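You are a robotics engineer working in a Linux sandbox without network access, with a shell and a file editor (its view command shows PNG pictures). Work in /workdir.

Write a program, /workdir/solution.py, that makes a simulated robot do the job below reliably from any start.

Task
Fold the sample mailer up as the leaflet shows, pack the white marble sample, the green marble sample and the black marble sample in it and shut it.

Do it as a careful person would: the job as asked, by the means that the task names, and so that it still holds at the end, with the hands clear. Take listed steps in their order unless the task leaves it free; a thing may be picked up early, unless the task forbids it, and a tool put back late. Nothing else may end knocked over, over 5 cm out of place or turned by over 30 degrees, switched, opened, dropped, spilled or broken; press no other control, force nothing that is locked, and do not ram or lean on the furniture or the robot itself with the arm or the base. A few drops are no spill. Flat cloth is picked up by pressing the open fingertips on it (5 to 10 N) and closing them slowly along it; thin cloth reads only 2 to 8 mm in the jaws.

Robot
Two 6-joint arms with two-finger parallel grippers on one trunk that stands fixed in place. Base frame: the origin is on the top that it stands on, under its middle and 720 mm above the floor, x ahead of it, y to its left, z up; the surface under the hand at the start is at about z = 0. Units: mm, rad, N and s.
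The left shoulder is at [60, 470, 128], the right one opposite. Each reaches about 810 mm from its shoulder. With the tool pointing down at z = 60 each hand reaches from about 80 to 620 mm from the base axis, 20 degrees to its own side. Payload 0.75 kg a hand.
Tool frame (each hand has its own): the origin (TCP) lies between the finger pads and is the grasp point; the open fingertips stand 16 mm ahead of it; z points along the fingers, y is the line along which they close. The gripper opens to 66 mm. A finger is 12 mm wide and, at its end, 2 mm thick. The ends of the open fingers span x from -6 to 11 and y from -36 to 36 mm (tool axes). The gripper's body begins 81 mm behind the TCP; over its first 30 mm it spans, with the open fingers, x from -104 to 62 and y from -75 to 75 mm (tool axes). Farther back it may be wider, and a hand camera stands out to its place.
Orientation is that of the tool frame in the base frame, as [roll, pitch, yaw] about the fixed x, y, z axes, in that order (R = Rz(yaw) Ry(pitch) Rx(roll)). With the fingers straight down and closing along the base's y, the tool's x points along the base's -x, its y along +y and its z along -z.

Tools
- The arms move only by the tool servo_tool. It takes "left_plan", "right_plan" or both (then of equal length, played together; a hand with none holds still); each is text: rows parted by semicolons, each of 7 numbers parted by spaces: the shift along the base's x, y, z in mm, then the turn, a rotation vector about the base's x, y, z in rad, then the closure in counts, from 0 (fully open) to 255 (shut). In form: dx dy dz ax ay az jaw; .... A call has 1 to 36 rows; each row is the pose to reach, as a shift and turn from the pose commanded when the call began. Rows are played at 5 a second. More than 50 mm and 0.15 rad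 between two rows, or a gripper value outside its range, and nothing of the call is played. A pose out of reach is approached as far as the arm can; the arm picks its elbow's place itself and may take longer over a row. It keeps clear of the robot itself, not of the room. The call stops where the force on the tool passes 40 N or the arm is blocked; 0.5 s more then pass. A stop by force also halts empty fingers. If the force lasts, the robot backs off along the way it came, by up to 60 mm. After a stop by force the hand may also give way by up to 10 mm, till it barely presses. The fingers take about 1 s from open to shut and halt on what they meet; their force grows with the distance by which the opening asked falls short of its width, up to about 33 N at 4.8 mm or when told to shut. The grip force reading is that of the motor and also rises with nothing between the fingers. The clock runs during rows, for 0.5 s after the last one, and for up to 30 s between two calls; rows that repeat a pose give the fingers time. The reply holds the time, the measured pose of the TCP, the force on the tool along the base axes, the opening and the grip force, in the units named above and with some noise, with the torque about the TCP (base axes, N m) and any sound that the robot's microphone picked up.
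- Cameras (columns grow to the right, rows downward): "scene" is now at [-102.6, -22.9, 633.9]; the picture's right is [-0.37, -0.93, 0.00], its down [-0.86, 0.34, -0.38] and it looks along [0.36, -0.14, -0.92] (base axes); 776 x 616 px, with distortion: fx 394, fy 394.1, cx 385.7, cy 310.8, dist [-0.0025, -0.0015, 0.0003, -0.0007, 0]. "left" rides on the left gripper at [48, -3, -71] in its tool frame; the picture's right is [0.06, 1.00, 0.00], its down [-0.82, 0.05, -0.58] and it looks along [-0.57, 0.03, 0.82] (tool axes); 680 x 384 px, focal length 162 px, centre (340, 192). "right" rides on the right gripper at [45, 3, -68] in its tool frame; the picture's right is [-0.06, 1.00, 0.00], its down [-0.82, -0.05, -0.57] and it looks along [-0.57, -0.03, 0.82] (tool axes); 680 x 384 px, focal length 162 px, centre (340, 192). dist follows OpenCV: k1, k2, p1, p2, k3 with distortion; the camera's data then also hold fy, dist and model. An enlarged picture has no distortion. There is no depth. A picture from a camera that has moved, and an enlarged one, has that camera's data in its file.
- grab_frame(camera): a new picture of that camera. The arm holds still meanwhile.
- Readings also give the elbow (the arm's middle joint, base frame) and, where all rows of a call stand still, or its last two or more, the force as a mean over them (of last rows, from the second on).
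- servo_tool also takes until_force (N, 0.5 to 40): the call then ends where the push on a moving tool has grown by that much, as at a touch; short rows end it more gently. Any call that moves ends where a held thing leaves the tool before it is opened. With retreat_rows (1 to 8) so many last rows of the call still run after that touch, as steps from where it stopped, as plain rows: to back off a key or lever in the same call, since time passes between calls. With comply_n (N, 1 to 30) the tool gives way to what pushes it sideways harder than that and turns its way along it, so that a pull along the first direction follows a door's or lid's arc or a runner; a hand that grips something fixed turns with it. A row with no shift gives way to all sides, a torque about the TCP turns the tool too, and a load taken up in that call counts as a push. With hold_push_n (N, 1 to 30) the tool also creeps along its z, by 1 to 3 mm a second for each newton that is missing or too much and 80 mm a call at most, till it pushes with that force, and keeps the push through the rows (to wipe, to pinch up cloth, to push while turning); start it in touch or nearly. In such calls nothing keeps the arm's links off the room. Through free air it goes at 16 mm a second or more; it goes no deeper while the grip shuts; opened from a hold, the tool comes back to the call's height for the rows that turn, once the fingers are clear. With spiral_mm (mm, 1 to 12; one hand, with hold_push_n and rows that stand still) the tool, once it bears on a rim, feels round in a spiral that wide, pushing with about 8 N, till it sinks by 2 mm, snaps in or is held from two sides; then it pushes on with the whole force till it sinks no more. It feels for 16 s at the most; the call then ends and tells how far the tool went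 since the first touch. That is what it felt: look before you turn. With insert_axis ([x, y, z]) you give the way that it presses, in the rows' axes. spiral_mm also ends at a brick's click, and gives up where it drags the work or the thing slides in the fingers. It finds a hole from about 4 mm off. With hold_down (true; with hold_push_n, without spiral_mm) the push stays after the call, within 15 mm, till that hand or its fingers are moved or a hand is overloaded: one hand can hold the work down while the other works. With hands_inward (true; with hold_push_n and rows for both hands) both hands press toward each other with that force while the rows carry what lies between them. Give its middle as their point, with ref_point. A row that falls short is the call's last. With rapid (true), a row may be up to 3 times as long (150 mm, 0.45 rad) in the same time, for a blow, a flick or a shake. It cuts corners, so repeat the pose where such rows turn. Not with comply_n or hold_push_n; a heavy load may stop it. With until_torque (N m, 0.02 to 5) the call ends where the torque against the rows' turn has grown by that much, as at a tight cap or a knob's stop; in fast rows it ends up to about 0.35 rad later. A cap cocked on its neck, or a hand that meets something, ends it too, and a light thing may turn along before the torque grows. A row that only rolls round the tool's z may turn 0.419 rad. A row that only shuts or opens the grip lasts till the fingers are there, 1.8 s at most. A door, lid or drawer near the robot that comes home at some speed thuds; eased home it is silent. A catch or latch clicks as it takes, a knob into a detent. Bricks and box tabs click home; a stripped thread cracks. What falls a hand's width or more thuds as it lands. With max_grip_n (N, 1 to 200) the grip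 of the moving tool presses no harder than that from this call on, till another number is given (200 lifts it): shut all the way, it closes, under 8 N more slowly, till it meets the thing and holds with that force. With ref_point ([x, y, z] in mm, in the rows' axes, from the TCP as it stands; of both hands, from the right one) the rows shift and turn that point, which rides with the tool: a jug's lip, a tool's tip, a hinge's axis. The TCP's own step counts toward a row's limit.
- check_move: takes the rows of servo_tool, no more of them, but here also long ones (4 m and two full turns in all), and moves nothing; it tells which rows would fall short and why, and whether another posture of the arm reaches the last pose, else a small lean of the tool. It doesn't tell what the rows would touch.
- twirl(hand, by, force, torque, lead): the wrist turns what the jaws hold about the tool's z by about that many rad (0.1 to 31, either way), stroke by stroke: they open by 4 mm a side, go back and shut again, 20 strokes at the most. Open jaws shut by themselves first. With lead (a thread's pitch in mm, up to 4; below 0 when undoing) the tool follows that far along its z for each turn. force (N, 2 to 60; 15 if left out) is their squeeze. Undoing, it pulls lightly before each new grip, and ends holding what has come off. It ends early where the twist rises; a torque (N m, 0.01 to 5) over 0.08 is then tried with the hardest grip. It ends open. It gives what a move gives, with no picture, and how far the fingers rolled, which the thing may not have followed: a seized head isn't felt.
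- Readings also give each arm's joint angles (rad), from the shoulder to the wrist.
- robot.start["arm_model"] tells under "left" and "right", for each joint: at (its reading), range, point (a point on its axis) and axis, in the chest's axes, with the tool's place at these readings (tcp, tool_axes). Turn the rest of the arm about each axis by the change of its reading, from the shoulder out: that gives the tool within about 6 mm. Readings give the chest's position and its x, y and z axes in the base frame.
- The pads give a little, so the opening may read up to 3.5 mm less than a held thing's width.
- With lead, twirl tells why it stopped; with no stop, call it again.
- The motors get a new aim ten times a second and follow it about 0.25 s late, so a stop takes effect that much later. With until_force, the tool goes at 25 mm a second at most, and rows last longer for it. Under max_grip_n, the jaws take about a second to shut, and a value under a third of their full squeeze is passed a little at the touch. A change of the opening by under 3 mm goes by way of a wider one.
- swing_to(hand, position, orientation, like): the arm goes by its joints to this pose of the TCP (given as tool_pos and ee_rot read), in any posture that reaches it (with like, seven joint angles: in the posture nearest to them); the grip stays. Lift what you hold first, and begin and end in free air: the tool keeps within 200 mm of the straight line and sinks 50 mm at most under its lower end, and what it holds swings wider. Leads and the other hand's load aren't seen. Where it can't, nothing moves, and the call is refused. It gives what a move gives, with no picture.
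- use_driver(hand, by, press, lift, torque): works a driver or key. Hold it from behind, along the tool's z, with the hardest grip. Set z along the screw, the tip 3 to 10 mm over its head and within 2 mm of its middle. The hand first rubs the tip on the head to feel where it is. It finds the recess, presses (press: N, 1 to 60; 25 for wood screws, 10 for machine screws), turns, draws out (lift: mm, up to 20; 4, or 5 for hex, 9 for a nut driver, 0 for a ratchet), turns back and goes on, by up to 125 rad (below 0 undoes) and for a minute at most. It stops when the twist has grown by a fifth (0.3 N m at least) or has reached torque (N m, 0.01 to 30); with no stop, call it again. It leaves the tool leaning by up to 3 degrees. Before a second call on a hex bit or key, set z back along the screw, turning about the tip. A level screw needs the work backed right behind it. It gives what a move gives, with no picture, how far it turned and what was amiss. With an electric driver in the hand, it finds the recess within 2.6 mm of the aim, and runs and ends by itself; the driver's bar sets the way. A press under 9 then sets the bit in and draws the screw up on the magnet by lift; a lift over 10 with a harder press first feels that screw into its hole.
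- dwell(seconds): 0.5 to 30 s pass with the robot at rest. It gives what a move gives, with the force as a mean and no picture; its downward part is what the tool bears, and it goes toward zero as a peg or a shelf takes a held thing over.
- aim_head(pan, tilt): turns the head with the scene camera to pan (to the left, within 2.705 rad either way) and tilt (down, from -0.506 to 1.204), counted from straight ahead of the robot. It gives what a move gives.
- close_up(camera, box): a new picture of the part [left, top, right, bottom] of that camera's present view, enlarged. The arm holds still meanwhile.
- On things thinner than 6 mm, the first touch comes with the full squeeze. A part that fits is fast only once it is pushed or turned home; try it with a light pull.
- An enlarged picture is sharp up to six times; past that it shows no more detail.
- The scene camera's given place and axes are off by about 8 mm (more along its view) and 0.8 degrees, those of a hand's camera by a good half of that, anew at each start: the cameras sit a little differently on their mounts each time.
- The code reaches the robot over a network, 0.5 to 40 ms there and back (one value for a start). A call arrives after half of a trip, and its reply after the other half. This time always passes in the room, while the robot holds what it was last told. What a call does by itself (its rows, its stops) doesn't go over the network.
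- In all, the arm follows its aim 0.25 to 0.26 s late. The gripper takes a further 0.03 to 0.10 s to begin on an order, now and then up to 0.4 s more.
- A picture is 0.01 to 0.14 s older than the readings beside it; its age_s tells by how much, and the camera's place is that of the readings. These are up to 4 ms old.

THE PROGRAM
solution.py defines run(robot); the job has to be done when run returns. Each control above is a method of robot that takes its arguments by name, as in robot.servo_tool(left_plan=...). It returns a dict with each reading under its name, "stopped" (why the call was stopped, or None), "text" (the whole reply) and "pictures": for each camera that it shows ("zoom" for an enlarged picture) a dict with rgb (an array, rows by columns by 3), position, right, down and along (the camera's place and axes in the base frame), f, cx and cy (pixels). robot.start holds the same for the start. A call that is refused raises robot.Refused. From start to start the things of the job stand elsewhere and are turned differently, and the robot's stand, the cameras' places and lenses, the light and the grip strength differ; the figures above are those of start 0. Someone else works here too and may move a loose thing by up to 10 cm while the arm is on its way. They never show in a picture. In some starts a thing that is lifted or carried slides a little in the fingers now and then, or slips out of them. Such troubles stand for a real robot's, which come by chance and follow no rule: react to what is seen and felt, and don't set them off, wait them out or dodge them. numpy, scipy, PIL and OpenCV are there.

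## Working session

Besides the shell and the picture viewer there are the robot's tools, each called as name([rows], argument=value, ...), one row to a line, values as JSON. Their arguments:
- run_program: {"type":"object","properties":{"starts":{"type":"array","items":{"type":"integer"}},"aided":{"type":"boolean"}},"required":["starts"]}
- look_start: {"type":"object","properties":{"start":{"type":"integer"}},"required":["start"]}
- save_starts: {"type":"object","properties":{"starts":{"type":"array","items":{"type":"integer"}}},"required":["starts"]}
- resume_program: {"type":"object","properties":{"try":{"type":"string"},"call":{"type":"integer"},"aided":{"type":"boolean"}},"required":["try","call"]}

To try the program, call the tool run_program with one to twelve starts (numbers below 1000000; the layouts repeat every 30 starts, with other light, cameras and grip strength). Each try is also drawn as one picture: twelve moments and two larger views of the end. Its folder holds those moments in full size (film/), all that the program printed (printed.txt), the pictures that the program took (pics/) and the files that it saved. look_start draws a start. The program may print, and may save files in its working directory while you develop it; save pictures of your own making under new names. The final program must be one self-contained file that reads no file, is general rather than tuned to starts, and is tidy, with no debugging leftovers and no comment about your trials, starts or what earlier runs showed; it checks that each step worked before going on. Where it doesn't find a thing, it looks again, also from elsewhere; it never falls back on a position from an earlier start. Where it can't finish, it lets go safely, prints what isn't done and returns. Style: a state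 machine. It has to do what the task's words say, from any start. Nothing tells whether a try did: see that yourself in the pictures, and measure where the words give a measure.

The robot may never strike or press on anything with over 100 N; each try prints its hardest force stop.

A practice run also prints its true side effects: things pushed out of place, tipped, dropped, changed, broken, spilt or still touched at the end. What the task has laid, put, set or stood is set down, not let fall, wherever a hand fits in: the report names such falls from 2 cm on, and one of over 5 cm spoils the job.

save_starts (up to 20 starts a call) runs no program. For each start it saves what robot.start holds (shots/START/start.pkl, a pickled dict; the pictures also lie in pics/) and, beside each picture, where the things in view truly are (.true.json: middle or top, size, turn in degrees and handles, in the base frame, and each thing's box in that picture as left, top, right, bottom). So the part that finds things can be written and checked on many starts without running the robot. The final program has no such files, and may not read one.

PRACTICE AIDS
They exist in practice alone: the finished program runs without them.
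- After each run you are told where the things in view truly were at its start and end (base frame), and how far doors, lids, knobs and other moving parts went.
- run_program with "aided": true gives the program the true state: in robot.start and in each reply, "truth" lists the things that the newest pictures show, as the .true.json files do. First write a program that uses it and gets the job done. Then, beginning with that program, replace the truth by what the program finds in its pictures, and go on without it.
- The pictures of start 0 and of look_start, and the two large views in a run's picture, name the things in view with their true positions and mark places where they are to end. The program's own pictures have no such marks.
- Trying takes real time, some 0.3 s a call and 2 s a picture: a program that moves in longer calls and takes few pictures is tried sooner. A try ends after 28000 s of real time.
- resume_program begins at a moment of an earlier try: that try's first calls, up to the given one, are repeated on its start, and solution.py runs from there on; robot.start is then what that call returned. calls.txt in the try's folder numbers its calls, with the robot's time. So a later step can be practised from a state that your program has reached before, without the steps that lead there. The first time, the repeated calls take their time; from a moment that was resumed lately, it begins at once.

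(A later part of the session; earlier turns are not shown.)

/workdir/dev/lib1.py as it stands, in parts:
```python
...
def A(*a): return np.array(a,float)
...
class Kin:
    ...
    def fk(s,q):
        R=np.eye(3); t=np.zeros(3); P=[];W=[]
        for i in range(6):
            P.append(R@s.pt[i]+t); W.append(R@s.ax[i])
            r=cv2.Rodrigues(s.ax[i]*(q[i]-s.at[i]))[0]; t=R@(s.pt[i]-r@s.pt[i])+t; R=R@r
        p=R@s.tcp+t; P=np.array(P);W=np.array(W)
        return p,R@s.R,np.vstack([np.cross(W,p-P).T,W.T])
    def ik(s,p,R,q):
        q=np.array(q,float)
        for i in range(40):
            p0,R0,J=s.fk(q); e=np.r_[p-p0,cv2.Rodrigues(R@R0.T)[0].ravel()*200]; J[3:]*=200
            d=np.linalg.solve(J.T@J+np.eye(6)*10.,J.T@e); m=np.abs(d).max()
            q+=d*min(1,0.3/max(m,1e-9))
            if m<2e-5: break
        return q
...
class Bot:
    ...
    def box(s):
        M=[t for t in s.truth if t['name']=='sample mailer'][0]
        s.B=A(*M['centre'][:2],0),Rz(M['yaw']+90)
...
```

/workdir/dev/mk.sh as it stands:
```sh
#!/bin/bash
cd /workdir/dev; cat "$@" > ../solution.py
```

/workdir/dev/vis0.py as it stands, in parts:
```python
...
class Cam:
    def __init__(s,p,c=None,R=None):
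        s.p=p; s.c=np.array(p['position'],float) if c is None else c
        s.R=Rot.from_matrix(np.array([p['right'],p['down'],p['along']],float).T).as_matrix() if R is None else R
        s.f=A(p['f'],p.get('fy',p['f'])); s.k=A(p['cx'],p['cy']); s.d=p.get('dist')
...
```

```bash
cd /workdir; cat > dev/kp2.py <<'E'
exec(open('dev/lib1.py').read())
L,M=pickle.load(open('runs/015_start28/kp.pkl','rb')); K=Kin(M['left'],A(0,0,128))
X=[];Y=[]
for l in L:
    if np.linalg.norm(l['cp']-l['p'])<.01: continue
    p,R,Jm=K.fk(l['q']); qc=K.ik(p+l['cp']-l['p'],l['cR']@l['R'].T@R,l['q']); e=(qc-l['q'])*1e3
    tau=-(Jm[:3].T@l['F']*1e-3+Jm[3:].T@l['T'])
    X.append(e);Y.append(tau); print(str(l['t']).ljust(14),e,np.round(tau,2).tolist(),np.round(p-l['p'],1))
X=np.array(X);Y=np.array(Y)
for j in range(6): print(j,np.round(np.polyfit(X[:,j]*1e-3,Y[:,j],1),2),np.corrcoef(X[:,j],Y[:,j])[0,1].round(2))
E
python3 dev/kp2.py
```

```text
free           [-5.1 -8.6  3.4  5.5 -4.2 -8.1] [0.15, 0.58, 0.61, -0.04, 0.18, -0.02] [ 0.3  0.2 -0.1]
(0, 0, -14)    [  7.4  43.4  -1.7 -21.  -21.9  19.6] [-0.01, 9.87, 0.5, -0.12, -1.44, -0.01] [-0.4 -0.   0. ]
(10, 0, -14)   [-23.5  48.3 -22.4  -1.6 -14.7 -11.1] [-2.02, 9.62, -0.97, -0.3, -2.56, -0.07] [-0.2  0.2 -0. ]
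(-10, 0, -14)  [ 21.5  35.4   9.7 -20.1 -13.   30.1] [1.53, 9.09, 2.02, 0.08, -0.22, 0.1] [-0.1 -0.1 -0.1]
(-20, 0, -14)  [ 33.1  12.   10.8  26.2   3.9 -21.9] [2.65, 4.04, 2.04, 0.24, 0.88, 0.09] [-0.4  0.2 -0.5]
(0, 0, -14)    [-10.6  38.1  -4.2  21.7 -13.7 -28.5] [-0.28, 9.1, -0.7, -0.02, -1.81, 0.02] [ 0.5  0.4 -0.1]
(0, 8, -14)    [-16.9   4.8  17.3  -0.3   3.8  -6.9] [-0.93, 2.76, 3.43, -0.44, 0.85, -0.08] [ 0.5 -0.3  0.8]
(0, 0, -14)    [ -5.8  36.5   4.3 -16.9  -6.   12.9] [-0.58, 8.81, 2.87, -0.43, -0.33, -0.09] [ 0.3  0.5 -0.3]
(0, 0, 15)     [  1.9 -14.5 -10.6 -11.5  -1.4  17.1] [0.17, -0.54, -0.28, 0.12, 0.04, 0.07] [ 0.3  0.3 -0.3]
free           [ 7.7 15.9  3.7  1.5 -7.1 12. ] [-0.16, 0.3, 0.34, -0.05, -0.02, 0.03] [ 0.2 -0.2  0.4]
(0, 0, -8)     [  7.1  34.4   3.    0.1 -23.    8.8] [0.1, 3.72, 2.01, 0.02, -0.85, 0.07] [0.1 0.2 0. ]
(0, 0, 15)     [  5.9 -11.8 -10.5   0.   10.9   8. ] [0.15, -0.19, -0.06, 0.19, 0.12, 0.06] [ 0.1 -0.3  0.1]
free           [-12.9  -1.5   9.9  20.9   6.2 -31.1] [0.23, 0.41, 0.41, -0.05, 0.11, -0.05] [-0.2 -0.2  0.1]
(0, 0, -8)     [ -5.5  19.7   8.8  13.3 -15.6 -28.8] [0.7, 7.19, 1.78, -0.55, -1.86, -0.0] [-0.5  0.1 -0.1]
(0, 0, -14)    [ -1.9  31.9   7.1   7.5 -25.  -24. ] [0.76, 10.5, 1.94, -0.78, -3.16, -0.07] [ 0.4 -0.2  0.5]
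(10, 0, -14)   [-20.2  32.7  -9.1   3.6 -31.2 -29.1] [-0.88, 9.27, -1.12, -0.52, -4.82, -0.14] [0.4 0.1 0.2]
(20, 0, -14)   [-37.5  33.6 -12.5   5.4 -43.  -30.3] [-2.36, 9.46, -2.08, -0.77, -5.92, -0.14] [-0.3 -0.   0.2]
(-10, 0, -14)  [ 18.3  10.9   8.1  19.3  -5.7 -18. ] [1.93, 6.27, 2.13, -0.17, -0.98, 0.02] [-0.5 -0.2  0.2]
(-20, 0, -14)  [ 37.7   4.9  20.4  21.1  -9.7 -12.5] [3.06, 5.95, 2.57, 0.05, -0.33, 0.04] [-0.1  0.3  0. ]
(0, 0, -14)    [ -5.4  28.1   3.8  13.8 -27.5 -34.9] [0.11, 9.35, 0.14, -0.53, -3.8, -0.12] [0.2 0.2 0.5]
(0, 8, -14)    [-14.4  -0.1  22.4   7.5  -7.8 -31.8] [-0.18, 5.36, 3.64, -1.27, -0.1, -0.03] [-0.3  0.1  0.3]
(0, 0, -14)    [  1.   34.5  -1.3  -8.  -15.7  -4.8] [0.63, 7.83, 1.73, -0.64, -2.27, -0.03] [-0.2  0.2  0. ]
(0, 0, 15)     [  1.  -14.1 -10.2  -1.7  10.3   4.1] [-0.09, -0.69, -0.33, 0.1, 0.1, 0.03] [ 0.   0.4 -0.5]
0 [65.8  0.2] 0.92
1 [173.    2.5] 0.87
2 [116.8   0.7] 0.85
3 [ 0.2 -0.3] 0.01
4 [116.9   0.1] 0.88
5 [1.9 0. ] 0.53
```

```bash
cd /workdir; cat > dev/a_base.py <<'E'
"""Fold the sample mailer, pack the three marble samples in it and shut it.

Units are mm, N and, unless a name says otherwise, degrees. The mailer's frame has its origin under the
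middle of the base panel, with u toward the lid, v to the left and z up.
"""
import cv2
import numpy as np
from scipy.spatial.transform import Rotation

HANDS = ('left', 'right')
SIDE = {'left': 1, 'right': -1}
OTHER = {'left': 'right', 'right': 'left'}
DOWN = np.diag([-1., 1., -1.])
OPEN, SHUT = 66., 0.
TIP_AHEAD = 16.


class Failed(Exception):
    """A step did not work."""


# ---------------------------------------------------------------- geometry

def vec(*values):
    return np.array(values, float)


def turn(rotvec):
    return cv2.Rodrigues(np.asarray(rotvec, float))[0]


def turn_of(matrix):
    return Rotation.from_matrix(matrix).as_rotvec()


def rot_x(angle):
    return turn([np.radians(angle), 0, 0])


def rot_y(angle):
    return turn([0, np.radians(angle), 0])


def rot_z(angle):
    return turn([0, 0, np.radians(angle)])


def cos(angle):
    return np.cos(np.radians(angle))


def sin(angle):
    return np.sin(np.radians(angle))


def wrap(angle, period=360):
    return (angle + period / 2) % period - period / 2


def norm(vector):
    return float(np.linalg.norm(vector))


def leaning(lean, toward, roll=0):
    """Tool axes whose fingers point down and, by `lean`, toward the heading `toward`.

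    With no roll the fingers close in the plane of the lean.
    """
    return rot_z(toward) @ rot_y(-lean) @ rot_z(roll + 90) @ DOWN


class Frame:
    """A place on the table."""

    def __init__(self, x=0., y=0., yaw=0.):
        self.x, self.y, self.yaw = x, y, yaw
        self.origin, self.axes = vec(x, y, 0), rot_z(yaw)

    def world(self, points):
        return np.asarray(points, float) @ self.axes.T + self.origin

    def local(self, points):
        return (np.asarray(points, float) - self.origin) @ self.axes

    def moved(self, step):
        return Frame(self.x + step[0], self.y + step[1], self.yaw + step[2])


# ---------------------------------------------------------------- arms

class Pose:
    """Where the point between the fingertips is to be, the opening, and the force it is to put forth."""

    def __init__(self, at=None, axes=None, gap=None, push=(0, 0, 0)):
        self.at = None if at is None else np.array(at, float)
        self.axes, self.gap, self.push = axes, gap, np.array(push, float)

    def after(self, last, frame):
        return Pose(last.at if self.at is None else frame.world(self.at),
                    last.axes if self.axes is None else frame.axes @ self.axes,
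                    last.gap if self.gap is None else self.gap, frame.axes @ self.push)

    def toward(self, goal, share):
        return Pose(self.at + share * (goal.at - self.at),
                    turn(share * turn_of(goal.axes @ self.axes.T)) @ self.axes,
                    self.gap + share * (goal.gap - self.gap), self.push + share * (goal.push - self.push))


class Arm:
    """An arm's kinematics, its calibration and what it was last told."""
    JOINTS = [0, 1, 3, 4, 5, 6]
    STIFFNESS = vec(72, 200, 130, 40, 110, 10)

    def __init__(self, hand, start):
        model, chest = start['arm_model'][hand], vec(0, 0, 128)
        self.hand = hand
        self.zero = np.array(model['at'])[self.JOINTS]
        self.range = np.array(model['range'])[self.JOINTS]
        self.points = np.array(model['point'])[self.JOINTS] + chest
        self.shafts = np.array(model['axis'])[self.JOINTS]
        self.shafts /= np.linalg.norm(self.shafts, axis=1)[:, None]
        self.tcp = np.array(model['tcp']) + chest
        self.tool = Rotation.from_matrix(np.array(model['tool_axes']).T).as_matrix()
        self.joint_error, self.shift, self.mount = np.zeros(6), np.zeros(3), np.zeros(6)
        self.heading = np.zeros(6)
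        self.read(start)
        self.rebase(self.gap)

    def read(self, reply):
        key = self.hand + '_'
        self.read_at = vec(*reply[key + 'tool_pos'])
        self.read_axes = Rotation.from_euler('xyz', reply[key + 'ee_rot']).as_matrix()
        self.joints = np.array(reply[key + 'joint angles'])[self.JOINTS]
        self.force = vec(*reply[key + 'contact_force'])
        self.gap = reply[key + 'finger_gap']
        self.correct()

    def correct(self):
        """Work out where the fingertips truly are."""
        at, axes, _ = self.forward(self.joints)
        true_at, true_axes, _ = self.forward(self.joints + self.joint_error)
        self.axes = true_axes @ axes.T @ self.read_axes
        self.at = self.read_at + true_at - at + self.shift + TIP_AHEAD * self.axes[:, 2]

    def rebase(self, gap):
        """Take the measured pose as the commanded one, as the robot does after a stop."""
        self.told = self.read_at, self.read_axes
        self.goal = Pose(self.at, self.axes, gap)
        self.bias = np.zeros(6)
        self.unsure = True

    def forward(self, joints):
        axes, offset, points, shafts = np.eye(3), np.zeros(3), [], []
        for point, shaft, angle in zip(self.points, self.shafts, joints - self.zero):
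            points.append(axes @ point + offset)
            shafts.append(axes @ shaft)
            step = turn(shaft * angle)
            offset = axes @ (point - step @ point) + offset
            axes = axes @ step
        at, shafts = axes @ self.tcp + offset, np.array(shafts)
        return at, axes @ self.tool, np.vstack([np.cross(shafts, at - np.array(points)).T, shafts.T])

    def inverse(self, at, axes, joints):
        joints = np.array(joints)
        for _ in range(40):
            now, now_axes, jacobian = self.forward(joints)
            miss = np.r_[at - now, 200 * cv2.Rodrigues(axes @ now_axes.T)[0].ravel()]
            jacobian[3:] *= 200
            step = np.linalg.solve(jacobian.T @ jacobian + 10 * np.eye(6), jacobian.T @ miss)
            size = np.abs(step).max()
            joints += step * min(1, .3 / max(size, 1e-9))
            if size < 2e-5:
                break
        return joints

    def joints_for(self, pose, near):
        """The joint readings at which the fingertips are truly at the pose."""
        at = pose.at - TIP_AHEAD * pose.axes[:, 2] - self.shift
        return self.inverse(at, pose.axes, near + self.joint_error) - self.joint_error

    def lag(self, joints, heading, push):
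        """How far the joints stay behind their aim from weight, friction and a push at the tips."""
        _, axes, jacobian = self.forward(joints)
        lever = -(jacobian[2] + np.cross(jacobian[3:].T, -130 * axes[:, 2])[:, 2])
        rising = vec(-4, .024 * lever[1] - 5.2, 2, .1 * lever[3] - 4, .1 * lever[4] - 2.6, -5)
        falling = vec(4, .086 * lever[1] - 6.9, .029 * lever[2] + 8.8, .1 * lever[3] + 4, .1 * lever[4] + 3, 5)
        torque = jacobian[:3].T @ push + jacobian[3:].T @ np.cross(TIP_AHEAD * axes[:, 2], push)
        return ((rising + falling + heading * (rising - falling)) / 2 - torque / self.STIFFNESS) * 1e-3

    def aims(self, poses):
        """The poses to command so that the fingertips pass through the given ones."""
        joints = rest = self.inverse(self.read_at, self.read_axes, self.joints)
        aims = []
        for pose in poses:
            joints = self.joints_for(pose, joints)
            moving = np.abs(joints - rest) > .0012
            self.heading = np.where(moving, np.sign(joints - rest), self.heading)
            rest = np.where(moving, joints, rest)
            aims.append(self.forward(joints - self.lag(joints, self.heading, pose.push) + self.bias)[:2])
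        return aims

    def miss(self):
        """How far each joint is from its goal."""
        now = self.inverse(self.read_at, self.read_axes, self.joints)
        return self.joints_for(self.goal, now) - now

    def reckon_told(self):
        """In free air, recover the commanded pose from the measured one."""
        now = self.inverse(self.read_at, self.read_axes, self.joints)
        self.told = self.forward(now - self.lag(now, self.heading, np.zeros(3)))[:2]
        self.unsure = False


class Body:
    """The robot's two arms, moved in the calibrated frame."""
    MAX_ROWS = 30

    def __init__(self, robot):
        self.robot = robot
        self.arms = {hand: Arm(hand, robot.start) for hand in HANDS}
        self.heard = ''

    def call(self, control, **arguments):
        reply = getattr(self.robot, control)(**arguments)
        if 'left_tool_pos' in reply:
            for arm in self.arms.values():
                arm.read(reply)
        self.heard += ' '.join(line for line in reply['text'].split('\n') if 'sound' in line.lower())
        return reply

    def swing(self, hand, at, axes):
        """Go by the joints through free air; this also fixes the commanded pose."""
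        arm = self.arms[hand]
        pose = Pose(at, axes, arm.goal.gap)
        tcp = pose.at - TIP_AHEAD * axes[:, 2]
        reply = self.call('swing_to', hand=hand, position=list(tcp),
                          orientation=list(Rotation.from_matrix(axes).as_euler('xyz')))
        arm.rebase(pose.gap)
        if not reply['stopped']:
            arm.told, arm.goal, arm.unsure = (tcp, axes), pose, False

    def move(self, frame=Frame(), step=35, turn_step=5.5, linger=0, options=None, **paths):
        """Take one hand or both through poses given in the frame. False if the robot stopped on the way."""
        paths = {hand: path if isinstance(path, list) else [path] for hand, path in paths.items()}
        rows = {hand: [] for hand in paths}
        last = {hand: self.arms[hand].goal for hand in paths}
        for poses in zip(*paths.values()):
            goals = {hand: pose.after(last[hand], frame) for hand, pose in zip(paths, poses)}
            count = max(max(norm(goal.at - last[hand].at) / step,
                            np.degrees(norm(turn_of(goal.axes @ last[hand].axes.T))) / turn_step,
                            norm(goal.push - last[hand].push) / 5) for hand, goal in goals.items())
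            count = max(1, int(np.ceil(count - 1e-6)))
            for hand, goal in goals.items():
                rows[hand] += [last[hand].toward(goal, (k + 1) / count) for k in range(count)]
            last = goals
        rows = {hand: poses + [poses[-1]] * linger for hand, poses in rows.items()}
        total = len(next(iter(rows.values())))
        return all(self.play({hand: poses[k:k + self.MAX_ROWS] for hand, poses in rows.items()}, options or {})
                   for k in range(0, total, self.MAX_ROWS))

    def play(self, rows, options):
        aims = {hand: self.arms[hand].aims(poses) for hand, poses in rows.items()}
        plans = {}
        for hand, poses in rows.items():
            at, axes = self.arms[hand].told
            plans[hand + '_plan'] = '; '.join(
                ' '.join('%.4f' % x for x in (*(aim - at), *turn_of(aim_axes @ axes.T)))
                + ' %d' % round(255 * np.clip(1 - pose.gap / OPEN, 0, 1))
                for (aim, aim_axes), pose in zip(aims[hand], poses))
        reply = self.call('servo_tool', **plans, **options)
        done = not reply['stopped'] and 'out of reach' not in reply['text']
        for hand, poses in rows.items():
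            arm = self.arms[hand]
            if done:
                arm.told, arm.goal = aims[hand][-1], poses[-1]
            else:
                arm.rebase(poses[-1].gap if abs(poses[-1].gap - arm.goal.gap) < 1 else arm.gap)
        return done

    def settle(self, *hands, within=1.2):
        """In free air, take out what the joints' friction has left of the way."""
        for attempt in range(3):
            off = [hand for hand in hands if norm(self.arms[hand].at - self.arms[hand].goal.at) > within]
            for hand in hands:
                arm = self.arms[hand]
                if arm.unsure or (hand in off and norm(arm.at - arm.goal.at) > 4):
                    arm.reckon_told()
                    arm.bias = np.zeros(6)
                elif hand in off and attempt:
                    arm.bias += .7 * arm.miss()
            if not off:
                break
            self.move(**{hand: Pose() for hand in off})
        for hand in hands:
            self.arms[hand].bias = np.zeros(6)

    def picture(self, camera):
        return self.call('grab_frame', camera=camera)['pictures'][camera]
E
cat > dev/b_vision.py <<'E'


# ---------------------------------------------------------------- the mailer's shape

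CARD = 3.
WALL_U, WALL_V, LID_U, TUCK_U = 56.6, 88.3, 114.6, 224.2
EAR_V, WING_V, TOP_V, INNER_V, EDGE_V, FRONT_U = 85., 77., 146.3, 153.3, 210.5, -114.8
EAR = [(112.3, 85.8), (110.4, 113.4), (96.7, 138.4), (63.5, 138.4), (59.6, 134.3), (59.6, 85.8)]
WING = [(217.3, 77.8), (200.3, 126.6), (163.7, 126.6), (148, 117), (138, 109.5), (129, 101.5), (122.5, 93),
        (118.5, 85), (117, 77.8)]
TUCK = [(275.3, 50.5), (273.5, 58.8), (268.8, 66), (261, 71), (252.5, 72.7), (TUCK_U, 72.7)]
INNER = [(53.5, INNER_V), (50.3, EDGE_V), (40.7, EDGE_V), (39, 213.3), (20.5, 213.3), (18.8, EDGE_V)]
FRONT = [(FRONT_U, 85.8), (FRONT_U, 10.8), (-109.5, 9.3), (-105.6, 5.4)]


def mirror_u(points):
    return [(-u, v) for u, v in points[::-1]]


def mirror_v(points):
    return [(u, -v) for u, v in points[::-1]]


def both_v(points):
    return points + mirror_v(points)


SIDE_FLAP = [(WALL_U, WALL_V), (58, 95), (58, 147.8), (53.8, 147.8)] + INNER
OUTLINE = np.array(both_v(TUCK + [(TUCK_U, 77.8)] + WING + [(LID_U, 77.8), (LID_U, 85.8)] + EAR + SIDE_FLAP
                          + mirror_u(SIDE_FLAP) + mirror_u(EAR) + FRONT))
SLOTS = [np.array([(a, c), (a, d), (b, d), (b, c)]) for a, b in ((17.8, 41.7), (-41.7, -17.8))
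         for c, d in ((80, 84.7), (-84.7, -80))]


def rim(polygon, spacing, shortest=9., outward=1):
    """Points along a polygon's sides, with the sides' outward normals."""
    polygon = np.asarray(polygon, float)
    following = np.roll(polygon, -1, 0)
    sense = outward * np.sign(np.sum(polygon[:, 0] * following[:, 1] - polygon[:, 1] * following[:, 0]))
    points, normals = [], []
    for a, b in zip(polygon, following):
        length = norm(b - a)
        if length >= shortest:
            along, count = (b - a) / length, max(1, int((length - 3) / spacing))
            points += [a + along * (1.5 + (k + .5) / count * (length - 3)) for k in range(count)]
            normals += [sense * vec(along[1], -along[0])] * count
    return np.array(points), np.array(normals)


def flat_edges():
    """Points and normals of the edges at which the flat blank shows against the table."""
    points, normals = rim(OUTLINE, 4)
    seen = (np.abs(np.abs(points[:, 0]) - 58.8) > 2) | (np.abs(points[:, 1]) > 140)
    parts = [(points[seen], normals[seen])] + [rim(slot, 4, 4, -1) for slot in SLOTS]
    points, normals = (np.vstack(part) for part in zip(*parts))
    return np.c_[points, np.full(len(points), CARD)], np.c_[normals, np.zeros(len(points))]


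FLAT_EDGES = flat_edges()


# ---------------------------------------------------------------- pictures

class View:
    """A picture with the lens and the place of its camera."""

    def __init__(self, picture, at=None, axes=None):
        self.picture, self.rgb = picture, picture['rgb']
        self.at = vec(*picture['position']) if at is None else at
        if axes is None:
            axes = Rotation.from_matrix(np.array([picture['right'], picture['down'], picture['along']]).T).as_matrix()
        self.axes = axes
        self.focal = vec(picture['f'], picture.get('fy', picture['f']))
        self.centre = vec(picture['cx'], picture['cy'])

    def pixels(self, points):
        seen = (np.asarray(points, float) - self.at) @ self.axes
        flat = seen[..., :2] / np.maximum(seen[..., 2:], 1e-3)
        if self.picture.get('dist') is not None:
            k1, k2, p1, p2, k3 = self.picture['dist']
            a, b, r = flat[..., :1], flat[..., 1:], np.minimum((flat ** 2).sum(-1, keepdims=True), 2.5)
            flat = flat * (1 + k1 * r + k2 * r ** 2 + k3 * r ** 3) + np.concatenate(
                [2 * p1 * a * b + p2 * (r + 2 * a * a), p1 * (r + 2 * b * b) + 2 * p2 * a * b], -1)
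        return flat * self.focal + self.centre

    def inside(self, pixels, margin=3):
        return ((pixels > margin) & (pixels < vec(*self.rgb.shape[1::-1]) - margin)).all(-1)

    def moved(self, step):
        """The same picture from a camera shifted (mm) and turned (mrad) by the step."""
        return View(self.picture, self.at + step[:3], turn(step[3:] * 1e-3) @ self.axes)

    def carried(self, old, new):
        """The same picture from a camera that stands to the new frame as this one does to the old."""
        return View(self.picture, new.world(old.local(self.at)), new.axes @ old.axes.T @ self.axes)


def sample(image, pixels):
    """The image's values at the pixels."""
    pixels = np.asarray(pixels, np.float32)
    grid = pixels.reshape(-1, pixels.shape[-2], 2) - .5
    values = cv2.remap(image, grid[..., 0], grid[..., 1], cv2.INTER_LINEAR, borderMode=cv2.BORDER_REPLICATE)
    return values.reshape(pixels.shape[:-1] + image.shape[2:])


def cardness(rgb):
    """High on the card, lower on the wooden table."""
    colours = rgb.astype(np.float32)
    return cv2.GaussianBlur(1.3 * colours[..., 1] - colours[..., 2], (0, 0), .7)


def edge_normals(view, points, normals, tangents):
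    """Where edge points lie in the picture, with the edges' directions and outward normals there."""
    pixels = view.pixels(points)
    along = view.pixels(points + .5 * tangents) - pixels
    along /= np.linalg.norm(along, axis=1)[:, None] + 1e-9
    across = np.c_[along[:, 1], -along[:, 0]]
    across *= np.sign(((view.pixels(points + .5 * normals) - pixels) * across).sum(1) + 1e-12)[:, None]
    return pixels, along, across


def peaks(response, offsets, reach):
    """For each row, the offset and the height of the strongest response near the middle."""
    best = np.clip((response * np.exp(-.5 * (offsets / (.9 * reach)) ** 2)).argmax(1), 1, len(offsets) - 2)
    before, top, after = (response[np.arange(len(best)), best + k] for k in (-1, 0, 1))
    fine = np.clip(.5 * (before - after) / np.minimum(before - 2 * top + after, -1e-6), -1, 1)
    return offsets[best] + .5 * fine, top


def place_camera(view, blank, reaches=(22, 12, 6, 3, 2, 2)):
    """Fit a camera's place to the flat blank's edges. Returns the view and how many edge points agree."""
    points, normals = blank.world(FLAT_EDGES[0]), FLAT_EDGES[1] @ blank.axes.T
    image = cardness(view.rgb)
    bright = view.rgb.max(-1)
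    hidden = cv2.dilate((bright < .42 * np.percentile(bright, 90)).astype(np.uint8), np.ones((5, 5))).astype(np.float32)
    for reach in reaches:
        pixels, along, across = edge_normals(view, points, normals, np.cross(normals, [0, 0, 1.]))
        offsets = np.arange(-reach - 1, reach + 1.01, .5)
        line = pixels[:, None] + offsets[:, None] * across[:, None]
        profile = sum(sample(image, line + k * along[:, None]) for k in (-1, 0, 1)) / 3
        offset, height = peaks(profile[:, :-4] - profile[:, 4:], offsets[2:-2], reach)
        found = pixels + offset[:, None] * across
        good = (view.inside(pixels) & ((points - view.at) @ view.axes[:, 2] > 20) & (height > 5)
                & (sample(hidden, found) < .01))
        if good.sum() < 20:
            return view, 0
        for k in range(6):
            now = view.pixels(points[good])
            miss = ((found[good] - now) * across[good]).sum(1)
            slopes = np.stack([((view.moved(.01 * unit).pixels(points[good]) - now) * across[good]).sum(1) / .01
                               for unit in np.eye(6)], 1)
            scale = max(.35, reach / 4 * .75 ** k)
            weighted = slopes.T / (1 + (miss / scale) ** 2) ** (2 if k else 1)
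            view = view.moved(np.linalg.solve(weighted @ slopes + 1e-3 * scale ** 2 * np.eye(6), weighted @ miss))
    return view, int((np.abs(miss) < .7).sum())


def level_camera(view, blank, reaches):
    """Fit height and tilt of the camera, and the blank's place, taking the camera's x, y and heading as given."""
    fitted, agree = place_camera(view, blank, reaches)
    yaw = np.degrees(turn_of(view.axes @ fitted.axes.T)[2])
    old, new = Frame(*fitted.at[:2]), Frame(*view.at[:2], yaw)
    return fitted.carried(old, new), Frame(*new.world(old.local(blank.origin))[:2], blank.yaw + yaw), agree


def hand_view(arm, picture):
    """A hand camera's picture at the camera's calibrated place."""
    given = View(picture)
    at, axes = (given.at - arm.read_at) @ arm.read_axes, arm.read_axes.T @ given.axes
    return View(picture, arm.at + arm.axes @ (at + arm.mount[:3] - vec(0, 0, TIP_AHEAD)),
                arm.axes @ turn(arm.mount[3:]) @ axes)


def sighting(arm, given, fitted):
    """The linear equations that one located picture gives for joint errors, arm shift and camera mount."""
    at, axes, jacobian = arm.forward(arm.joints)
    jacobian[:3] += np.cross(jacobian[3:].T, given.at - at).T
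    zero = np.zeros((3, 3))
    slopes = np.hstack([jacobian, np.vstack([np.eye(3), zero]), np.block([[axes, zero], [zero, axes]])])
    weights = vec(1, 1, 1, 200, 200, 200)
    return slopes * weights[:, None], np.r_[fitted.at - given.at, turn_of(fitted.axes @ given.axes.T)] * weights


def calibrate(arm, sightings):
    """Solve the sightings for the arm's errors. Returns the typical miss in mm."""
    slopes, seen = (np.concatenate(part) for part in zip(*sightings))
    spread = vec(.02, .02, .02, .03, .03, .03, 10, 10, 1.5, 3, 3, 3, .006, .006, .006)
    weights = np.ones(len(seen))
    for _ in range(6):
        weighted = slopes.T * weights
        errors = np.linalg.solve(weighted @ slopes + np.diag(.5 / spread ** 2), weighted @ seen)
        miss = seen - slopes @ errors
        weights = 1 / (1 + (miss / 1.2) ** 2)
    arm.joint_error, arm.shift, arm.mount = errors[:6], errors[6:9], errors[9:]
    arm.correct()
    return 1.48 * float(np.median(np.abs(miss)))
E
cat > dev/dbg.py <<'E'


# ---- dev only
import pickle, json, time, os
np.set_printoptions(precision=1, suppress=True, linewidth=220)
_log = open('log.txt', 'a')
def log(*a): print('#%d' % Body.n, *a, file=_log, flush=True)
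Body.n = 0; Body.truth = None
_call = Body.call
def _c(s, control, **k):
    r = _call(s, control, **k); Body.n += 1
    if r.get('truth'): Body.truth = r['truth']
    if control in ('servo_tool', 'swing_to', 'dwell'):
        odd = [l for l in r['text'].split('\n') if not l.startswith(('time_s', 'left_', 'right_', 'left joints', 'right joints', 'chest', 'head', 'stops so far'))]
        if odd: log('!!', ' | '.join(odd)[:260])
    return r
Body.call = _c
def show(b, h, tag='', F=None):
    a = b.arms[h]; F = F or Frame()
    log(tag, h[0], 'aim', F.local(a.goal.at), 'err', (a.at - a.goal.at) @ F.axes, 'F', a.force @ F.axes, 'gap', a.gap)
def angles():
    return {''.join(w[0] for w in t['name'].split()[2:]): t['now'] for t in Body.truth or [] if 'now' in t and 'mailer' in t['name']}
def tbox():
    M = [t for t in Body.truth if t['name'] == 'sample mailer']
    return Frame(*M[0]['centre'][:2], M[0]['yaw'] + 90) if M else None
def mark(job, name):
    b = job.body; r = b.robot; b.robot = None
    pickle.dump((Body.n, _plain(job)), open('mark_%s.pkl' % name, 'wb')); b.robot = r; log('MARK', name)
def _plain(o):
    if type(o).__name__ in ('Job', 'Body', 'Arm', 'Pose', 'Frame', 'View', 'Mailer', 'Sample', 'Table'): return ('@', type(o).__name__, _plain(o.__dict__))
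    if isinstance(o, dict): return {k: _plain(v) for k, v in o.items()}
    if isinstance(o, list): return [_plain(v) for v in o]
    return o
def _rich(o):
    if isinstance(o, tuple) and len(o) == 3 and isinstance(o[0], str) and o[0] == '@':
        x = object.__new__(globals()[o[1]]); x.__dict__.update(_rich(o[2])); return x
    if isinstance(o, dict): return {k: _rich(v) for k, v in o.items()}
    if isinstance(o, list): return [_rich(v) for v in o]
    return o
def restore(robot, run, name):
    import glob
    Body.n, j = pickle.load(open(glob.glob('/workdir/runs/%s_*/mark_%s.pkl' % (run, name))[0], 'rb')); j = _rich(j); j.body.robot = robot
    return j
def snap(job, tag='', half=125, at=(20, 0, 40)):
    b = job.body; u, v = job.scene.pixels(job.box.world(at)); hh = half * 616 / 776
    u = min(max(u, half), 775 - half); v = min(max(v, hh), 615 - hh)
    p = b.call('close_up', camera='scene', box=[int(u - half), int(v - hh), int(u + half), int(v + hh)])['pictures']['zoom']
    cv2.imwrite('z%03d.png' % Body.n, p['rgb'][:, :, ::-1]); d = angles(); M = [t for t in Body.truth or [] if t['name'] == 'sample mailer']
    pickle.dump((_plain(View(p, job.scene.at, job.scene.axes)), _plain(job.box), Body.truth, {h: (a.at, a.axes, a.gap) for h, a in b.arms.items()}), open('z%03d.pkl' % Body.n, 'wb'))
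    log(tag, [(*m['centre'], m['yaw'] + 90, m['tilt']) for m in M], ' '.join('%s=%.0f' % kv for kv in sorted(d.items()) if abs(kv[1]) > .5))
    return d
E
cat > dev/L <<'E'
#!/bin/bash
d=$(ls -d /workdir/runs/* | tail -1); echo $d; tail -n ${1:-60} $d/log.txt | cut -c1-${2:-200}; tail -n 6 $d/printed.txt | cut -c1-200
E
chmod +x dev/L
cat > dev/e8.py <<'E'
class Job: pass
def run(robot):
    j=Job(); b=j.body=Body(robot)
    b.swing('left',vec(200,380,220),DOWN); b.swing('right',vec(330,-420,260),DOWN)
    b.call('aim_head',pan=0,tilt=1.1); j.scene=View(b.picture('scene')); j.box=tbox()
    S=sorted([t for t in Body.truth if t['name']=='marble sample'],key=lambda t:t['centre'][0])
    for t,spot in zip(S,[(350,232),(415,222),(480,205)]):
        R=rot_z(wrap(t['yaw']+45,180)-45)@DOWN; P=vec(*t['centre'][:2],0); R2=rot_z(-90)@DOWN
        b.move(left=[Pose(P+[0,0,70],R,OPEN)]); b.settle('left'); b.move(step=12,left=[Pose(P+[0,0,3])]); show(b,'left')
        b.move(left=Pose(gap=0),linger=3); show(b,'left')
        b.move(left=[Pose(P+[0,0,60]),Pose((*spot,60),R2)]); b.move(step=12,left=Pose((*spot,2))); b.move(left=Pose(gap=55),linger=3); b.move(left=Pose((*spot,80)))
    b.move(left=Pose((250,380,220),DOWN))
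    h='right'; goal=Frame(175,45,0)
    for it in range(3):
        b.picture('scene'); B=j.box=tbox(); log('box',B.x,B.y,B.yaw)
        if norm(B.origin-goal.origin)<6 and abs(B.yaw)<3: break
        R=rot_y(0)@rot_z(90)@DOWN; P=vec(0,-45,0)
        b.move(B,right=Pose(P+[0,0,50],R,OPEN)); b.settle(h); b.move(B,step=10,right=Pose(P+[0,0,12]))
        b.move(B,right=Pose(),linger=4,options=dict(hold_push_n=4)); show(b,h,'press',B)
        z=b.arms[h].at[2]; b.arms[h].goal.at[2]=12
        b.move(goal,step=15,turn_step=2,right=Pose(P+[0,0,12],R),options=dict(hold_push_n=4),linger=2); show(b,h,'dragged',goal)
        b.arms[h].rebase(OPEN); b.move(right=Pose(b.arms[h].at+[0,0,60])); b.settle(h); b.move(right=Pose((300,-330,200),DOWN))
    v=View(b.picture('scene')); j.box=tbox(); mark(j,'dragged')
E
dev/mk.sh a_base.py b_vision.py dbg.py e8.py
```

```text
(no output)
```

run_program(starts=[29], aided=true)

```text
start 29: the program crashed; ended at 71 s after 41 calls; force stops 0; side effects: mailer left side is still touched; picture: runs/016_start29/film.png
truly, at the start (base frame, mm): sample mailer middle [56.0, -273.0, 2.0], turned -98.0 degrees; marble sample middle [264.0, -22.0, 8.0], turned -92.0 degrees; sample mailer inside top [60.0, -274.0, 3.0], turned -98.0 degrees; marble sample middle [400.0, -10.0, 8.0], turned -176.0 degrees; marble sample middle [221.0, 112.0, 8.0], turned -149.0 degrees; tumbler barrel middle [415.0, 425.0, 50.0], turned -90.0 degrees; thumb nut middle [395.0, 315.0, 8.0], turned 90.0 degrees; barrel lid middle [295.0, 315.0, 13.0], turned -90.0 degrees; tumbler frame middle [365.0, 663.0, 48.0], turned -90.0 degrees; leaflet middle [628.0, 640.0, 133.0], turned -90.0 degrees; sample mailer tuck flap middle [303.0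, -308.0, 2.0], turned to -0.0 degrees (shut 90.0, open 0.0); leaflet middle [510.0, -277.0, 133.0], turned -85.0 degrees; sample mailer right lid wing middle [211.0, -394.0, 2.0], turned to 0.0 degrees (shut 90.0, open 0.0); sample mailer lid middle [223.0, -297.0, 2.0], turned to -0.0 degrees (shut 90.0, open 0.0); sample mailer right back ear middle [124.0, -394.0, 2.0], turned to 0.0 degrees (shut 90.0, open 0.0); sample mailer back wall middle [140.0, -285.0, 2.0], turned to -0.0 degrees (shut 90.0, open 0.0)
truly, at the end (base frame, mm): sample mailer middle [105.0, -101.0, 2.0], turned -110.0 degrees; marble sample middle [420.0, 222.0, 8.0], turned -90.0 degrees; sample mailer inside top [109.0, -102.0, 3.0], turned -110.0 degrees; marble sample middle [480.0, 206.0, 8.0], turned 90.0 degrees; marble sample middle [351.0, 237.0, 8.0], turned 89.0 degrees; sample mailer left outer wall middle [144.0, 10.0, 2.0], turned to -0.0 degrees (shut 90.0, open 0.0); sample mailer left wall top middle [155.0, 40.0, 2.0], turned to 0.1 degrees (shut 90.0, open 0.0); sample mailer left back ear middle [221.0, -26.0, 2.0], turned to 0.1 degrees (shut 90.0, open 0.0); sample mailer left inner wall middle [166.0, 70.0, 2.0], turned to 0.1 degrees (shut 90.0, open 0.0); sample mailer left front ear middle [62.0, 31.0, 2.0], turned to 0.0 degrees (shut 90.0, open 0.0); sample mailer back wall middle [186.0, -130.0, 2.0], turned to 0.0 degrees (shut 90.0, open 0.0); sample mailer left lid wing middle [298.0, -65.0, 2.0], turned to 0.1 degrees (shut 90.0, open 0.0); sample mailer front wall middle [24.0, -73.0, 2.0], turned to 0.3 degrees (shut 90.0, open 0.0); sample mailer lid middle [264.0, -158.0, 2.0], turned to -0.0 degrees (shut 90.0, open 0.0); sample mailer right back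 ear middle [147.0, -233.0, 2.0], turned to 0.0 degrees (shut 90.0, open 0.0); sample mailer right outer wall middle [65.0, -212.0, 2.0], turned to -0.0 degrees (shut 90.0, open 0.0)
truly, parts that move: sample mailer tuck flap turns from 90 (shut) to 0 (open) degrees: -0 at the start, -0 to -0 on the way, -0 at the end; sample mailer right lid wing turns from 90 (shut) to 0 (open) degrees: 0 at the start, 0 to 0 on the way, 0 at the end; sample mailer lid turns from 90 (shut) to 0 (open) degrees: -0 at the start, -0 to -0 on the way, -0 at the end; sample mailer right back ear turns from 90 (shut) to 0 (open) degrees: 0 at the start, 0 to 0 on the way, 0 at the end; sample mailer back wall turns from 90 (shut) to 0 (open) degrees: -0 at the start, -0 to -0 on the way, 0 at the end; sample mailer left lid wing turns from 90 (shut) to 0 (open) degrees: 0 at the start, 0 to 0.1 on the way, 0.1 at the end; sample mailer left back ear turns from 90 (shut) to 0 (open) degrees: 0 at the start, 0 to 0.1 on the way, 0.1 at the end; sample mailer right outer wall turns from 90 (shut) to 0 (open) degrees: -0 at the start, -0 to -0 on the way, -0 at the end
Traceback (most recent call last):
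  File "solution.py", line 567, in run
    b.arms[h].rebase(OPEN); b.move(right=Pose(b.arms[h].at+[0,0,60])); b.settle(h); b.move(right=Pose((300,-330,200),DOWN))
                            ~~~~~~^^^^^^^^^^^^^^^^^^^^^^^^^^^^^^^^^^^
  File "solution.py", line 258, in move
    return all(self.play({hand: poses[k:k + self.MAX_ROWS] for hand, poses in rows.items()}, options or {})
  File "solution.py", line 258, in <genexpr>
    return all(self.play({hand: poses[k:k + self.MAX_ROWS] for hand, poses in rows.items()}, options or {})
               ~~~~~~~~~^^^^^^^^^^^^^^^^^^^^^^^^^^^^^^^^^^^^^^^^^^^^^^^^^^^^^^^^^^^^^^^^^^^^^^^^^^^^^^^^^^^
  File "solution.py", line 270, in play
    reply = self.call('servo_tool', **plans, **options)
  File "solution.py", line 505, in _c
    r = _call(s, control, **k); Body.n += 1
  File "solution.py", line 224, in call
    reply = getattr(self.robot, control)(**arguments)
Refused: row 1 steps farther than a row can; nothing moved
```

```bash
/workdir/dev/L
```

```text
/workdir/runs/016_start29
#6  l aim [221. 112.   3.] err [1.4 0.1 0.1] F [ 0.8 -0.1  1.3] gap 66.2
#7  l aim [221. 112.   3.] err [ 0.8  0.1 -0.9] F [0.1 0.7 4.4] gap 34.5
#16  l aim [264. -22.   3.] err [ 4.2 -0.4 -0.7] F [ 0.  -0.2  1.6] gap 66.3
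#17  l aim [264. -22.   3.] err [ 2.2 -0.2 -2.1] F [ 1.9 -4.6 -0.2] gap 34.2
#26  l aim [400. -10.   3.] err [-2.2  3.2 -3.4] F [ 2.6 -3.6  3.5] gap 65.7
#27  l aim [400. -10.   3.] err [-2.3 -0.4  3.2] F [1.  0.3 3. ] gap 34.3
#33 box 56.0 -273.0 -8.0
#39 press r aim [  0. -45.  12.] err [-1.2  2.3 -3.6] F [-0.6 -0.5  0.9] gap 65.9
#40 dragged r aim [  0. -45.  12.] err [-0.5 -0.6 -5.5] F [-1.9 -5.6  3.7] gap 65.9
           ~~~~~~~~~~~~^^
Refused: row 1 steps farther than a row can; nothing moved
```

```bash
cd /workdir/runs/016_start29; tail -n 4 calls.txt | cut -c1-700; ls
```

```text
37 62.5 s servo_tool
38 63.9 s servo_tool
39 65.4 s servo_tool
40 71.0 s servo_tool
calls.txt
film
film.png
log.txt
pics
printed.txt
solution.py
```

```bash
cd /workdir; cat > /tmp/t.py <<'E'
exec(open('dev/a_base.py').read())
import pickle
S=pickle.load(open('shots/29/start.pkl','rb'))
a=Arm('right',S); R=rot_z(90)@DOWN
q=a.joints.copy()
for f in np.linspace(0,1,10): q=a.inverse(vec(175,0,22)*f+(1-f)*a.read_at,rot_z(90*f)@DOWN,q)
print(q, a.forward(q)[0], S['right_joint angles'], S['right_ee_rot'],S['chest position'] if 'chest position' in S else [k for k in S])
E
python3 /tmp/t.py; sed -n 565,567p solution.py | cut -c1-150
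```

```text
[ 1.33087716e+00  5.69771602e-01  1.43717509e+00 -2.03439371e-04
  1.13535233e+00 -2.40776374e-01] [ 1.75000000e+02 -9.36512379e-09  2.20000000e+01] [0.361, -0.29, 0.0, 1.611, 0.002, 1.836, 0.358] [-3.136, -0.016, -3.138] [0.0, -0.0, 128.2]
        z=b.arms[h].at[2]; b.arms[h].goal.at[2]=12
        b.move(goal,step=15,turn_step=2,right=Pose(P+[0,0,12],R),options=dict(hold_push_n=4),linger=2); show(b,h,'dragged',goal)
        b.arms[h].rebase(OPEN); b.move(right=Pose(b.arms[h].at+[0,0,60])); b.settle(h); b.move(right=Pose((300,-330,200),DOWN))
```

View /workdir/runs/016_start29/film.png

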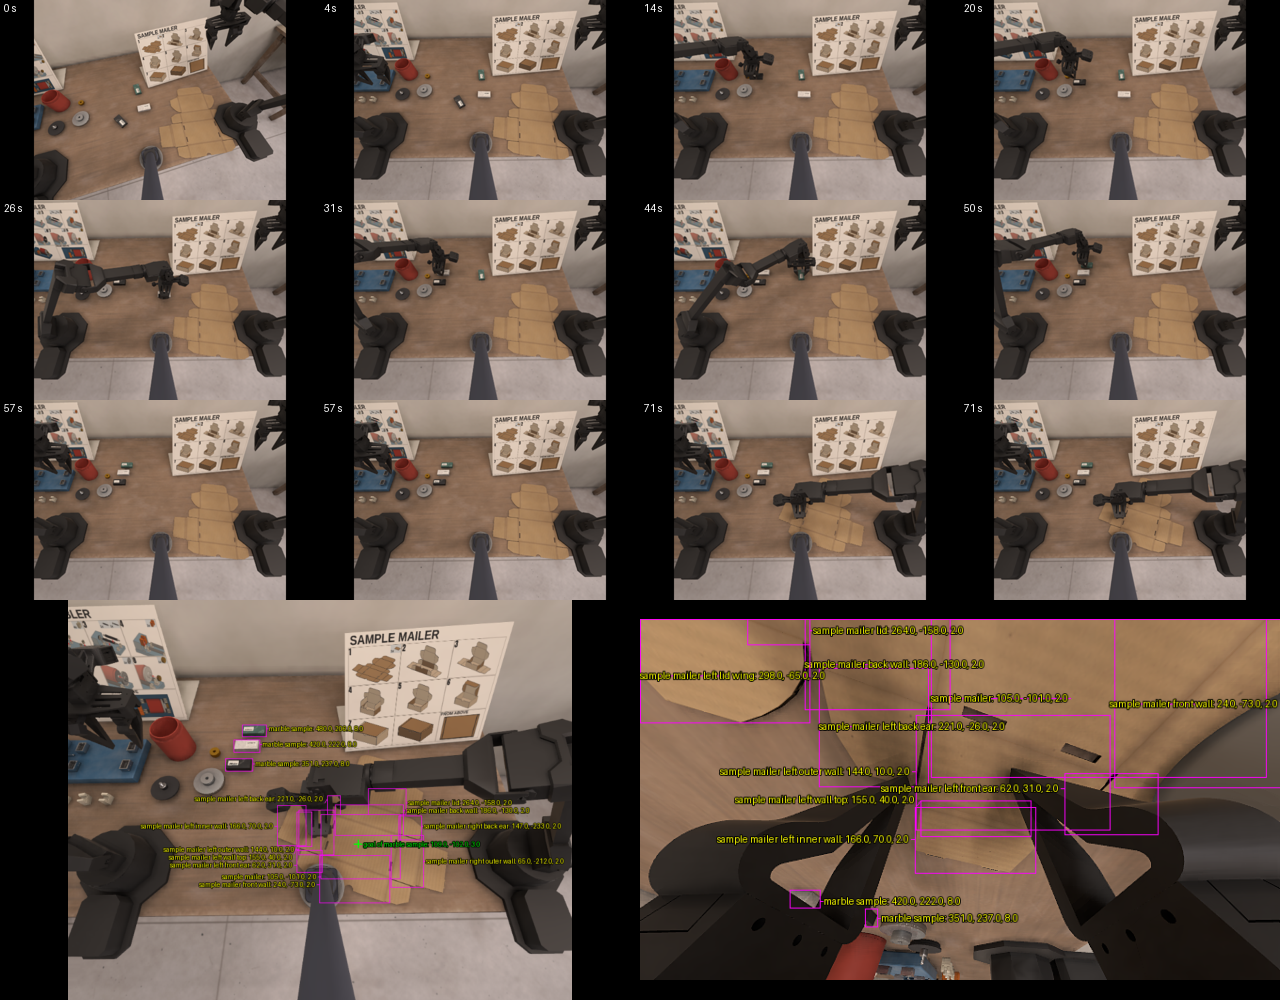

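```bash
cd /workdir; cat > dev/e9.py <<'E'
def run(robot):
    b=Body(robot); a=b.arms['right']; print(a.joints.round(2).tolist(),a.read_at,a.forward(a.joints)[0], robot.start['right_ee_rot'],robot.start['arm_model']['right']['at'])
    p=Pose(a.at+[0,0,30],a.axes,66); x=a.aims([p])[0]; print(x[0]-a.told[0],turn_of(x[1]@a.told[1].T))
    print(robot.start['text'][:900])
E
dev/mk.sh a_base.py b_vision.py dbg.py e9.py
```

```text
(no output)
```

resume_program(try="016_start29", call=40)

```text
start 29: the program ran to its end; ended at 71 s after 0 calls; force stops 0; side effects: mailer left side is still touched; picture: runs/017_start29/film.png
truly, at the start (base frame, mm): sample mailer middle [56.0, -273.0, 2.0], turned -98.0 degrees; marble sample middle [264.0, -22.0, 8.0], turned -92.0 degrees; sample mailer inside top [60.0, -274.0, 3.0], turned -98.0 degrees; marble sample middle [400.0, -10.0, 8.0], turned -176.0 degrees; marble sample middle [221.0, 112.0, 8.0], turned -149.0 degrees; tumbler barrel middle [415.0, 425.0, 50.0], turned -90.0 degrees; thumb nut middle [395.0, 315.0, 8.0], turned 90.0 degrees; barrel lid middle [295.0, 315.0, 13.0], turned -90.0 degrees; tumbler frame middle [365.0, 663.0, 48.0], turned -90.0 degrees; leaflet middle [628.0, 640.0, 133.0], turned -90.0 degrees; sample mailer tuck flap middle [303.0, -308.0, 2.0], turned to -0.0 degrees (shut 90.0, open 0.0); leaflet middle [510.0, -277.0, 133.0], turned -85.0 degrees; sample mailer right lid wing middle [211.0, -394.0, 2.0], turned to 0.0 degrees (shut 90.0, open 0.0); sample mailer lid middle [223.0, -297.0, 2.0], turned to -0.0 degrees (shut 90.0, open 0.0); sample mailer right back ear middle [124.0, -394.0, 2.0], turned to 0.0 degrees (shut 90.0, open 0.0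); sample mailer back wall middle [140.0, -285.0, 2.0], turned to -0.0 degrees (shut 90.0, open 0.0)
truly, at the end (base frame, mm): sample mailer middle [105.0, -101.0, 2.0], turned -110.0 degrees; marble sample middle [420.0, 222.0, 8.0], turned -90.0 degrees; sample mailer inside top [109.0, -102.0, 3.0], turned -110.0 degrees; marble sample middle [480.0, 206.0, 8.0], turned 90.0 degrees; marble sample middle [351.0, 237.0, 8.0], turned 89.0 degrees; sample mailer left outer wall middle [144.0, 10.0, 2.0], turned to -0.0 degrees (shut 90.0, open 0.0); sample mailer left wall top middle [155.0, 40.0, 2.0], turned to 0.1 degrees (shut 90.0, open 0.0); sample mailer left back ear middle [221.0, -26.0, 2.0], turned to 0.1 degrees (shut 90.0, open 0.0); sample mailer left inner wall middle [166.0, 70.0, 2.0], turned to 0.1 degrees (shut 90.0, open 0.0); sample mailer left front ear middle [62.0, 31.0, 2.0], turned to 0.0 degrees (shut 90.0, open 0.0); sample mailer back wall middle [186.0, -130.0, 2.0], turned to 0.0 degrees (shut 90.0, open 0.0); sample mailer left lid wing middle [298.0, -65.0, 2.0], turned to 0.1 degrees (shut 90.0, open 0.0); sample mailer front wall middle [24.0, -73.0, 2.0], turned to 0.3 degrees (shut 90.0, open 0.0); sample mailer lid middle [264.0, -158.0, 2.0], turned to -0.0 degrees (shut 90.0, open 0.0); sample mailer right back ear middle [147.0, -233.0, 2.0], turned to 0.0 degrees (shut 90.0, open 0.0); sample mailer right outer wall middle [65.0, -212.0, 2.0], turned to -0.0 degrees (shut 90.0, open 0.0)
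truly, parts that move: sample mailer tuck flap turns from 90 (shut) to 0 (open) degrees: -0 at the start, -0 to -0 on the way, -0 at the end; sample mailer right lid wing turns from 90 (shut) to 0 (open) degrees: 0 at the start, 0 to 0 on the way, 0 at the end; sample mailer lid turns from 90 (shut) to 0 (open) degrees: -0 at the start, -0 to -0 on the way, -0 at the end; sample mailer right back ear turns from 90 (shut) to 0 (open) degrees: 0 at the start, 0 to 0 on the way, 0 at the end; sample mailer back wall turns from 90 (shut) to 0 (open) degrees: -0 at the start, -0 to -0 on the way, 0 at the end; sample mailer left lid wing turns from 90 (shut) to 0 (open) degrees: 0 at the start, 0 to 0.1 on the way, 0.1 at the end; sample mailer left back ear turns from 90 (shut) to 0 (open) degrees: 0 at the start, 0 to 0.1 on the way, 0.1 at the end; sample mailer right outer wall turns from 90 (shut) to 0 (open) degrees: -0 at the start, -0 to -0 on the way, -0 at the end
[1.33, 0.57, 1.44, -0.0, 1.13, -0.24] [174.3  -0.6  22.6] [174.8  -0.3  22.6] [-3.138, -0.002, -1.564] [0.36076, -0.28903, 0.0, 1.61111, 0.00175, 1.83696, 0.35762]
[ 1.6  6.6 51.7] [ 0. -0. -0.]
time_s: 71.0
left_tool_pos: [247.6, 381.2, 240.7]
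left_ee_rot: [3.142, -0.007, 3.142]
left_contact_force: [0.6, -1.8, 0.7]
left_mean force: [0.85, -0.31, 0.5]
left_ft_torque: [0.04, 0.03, 0.01]
left_finger_gap: 55.2
left_gripper_force: 0.0
left_joint angles: [0.44, -0.496, 0.0, 2.0, 0.003, 1.646, 0.44]
left_elbow: [-21.8, 511.6, 418.7]
right_tool_pos: [174.3, -0.6, 22.6]
right_ee_rot: [-3.138, -0.002, -1.564]
right_contact_force: [-3.3, -5.1, 4.6]
right_mean force: [-2.2, -5.07, 4.48]
right_ft_torque: [-0.01, 0.13, -0.01]
right_finger_gap: 65.9
right_gripper_force: 0.1
right_joint angles: [1.333, 0.567, 0.0, 1.44, -0.005, 1.134, -0.243]
right_elbow: [112.0, -263.8, 349.6]
right joints allow a turn about the tool's z of: [3.316, -2.793]
chest position: [0.0, -0.0, 128.2]
chest axes: [[1.0, 0.0, 0.0], [0.0, 1.0, 0.0], [0.0, 0.0, 1.0]]
head pan, tilt: [0.0, 1.101]
```

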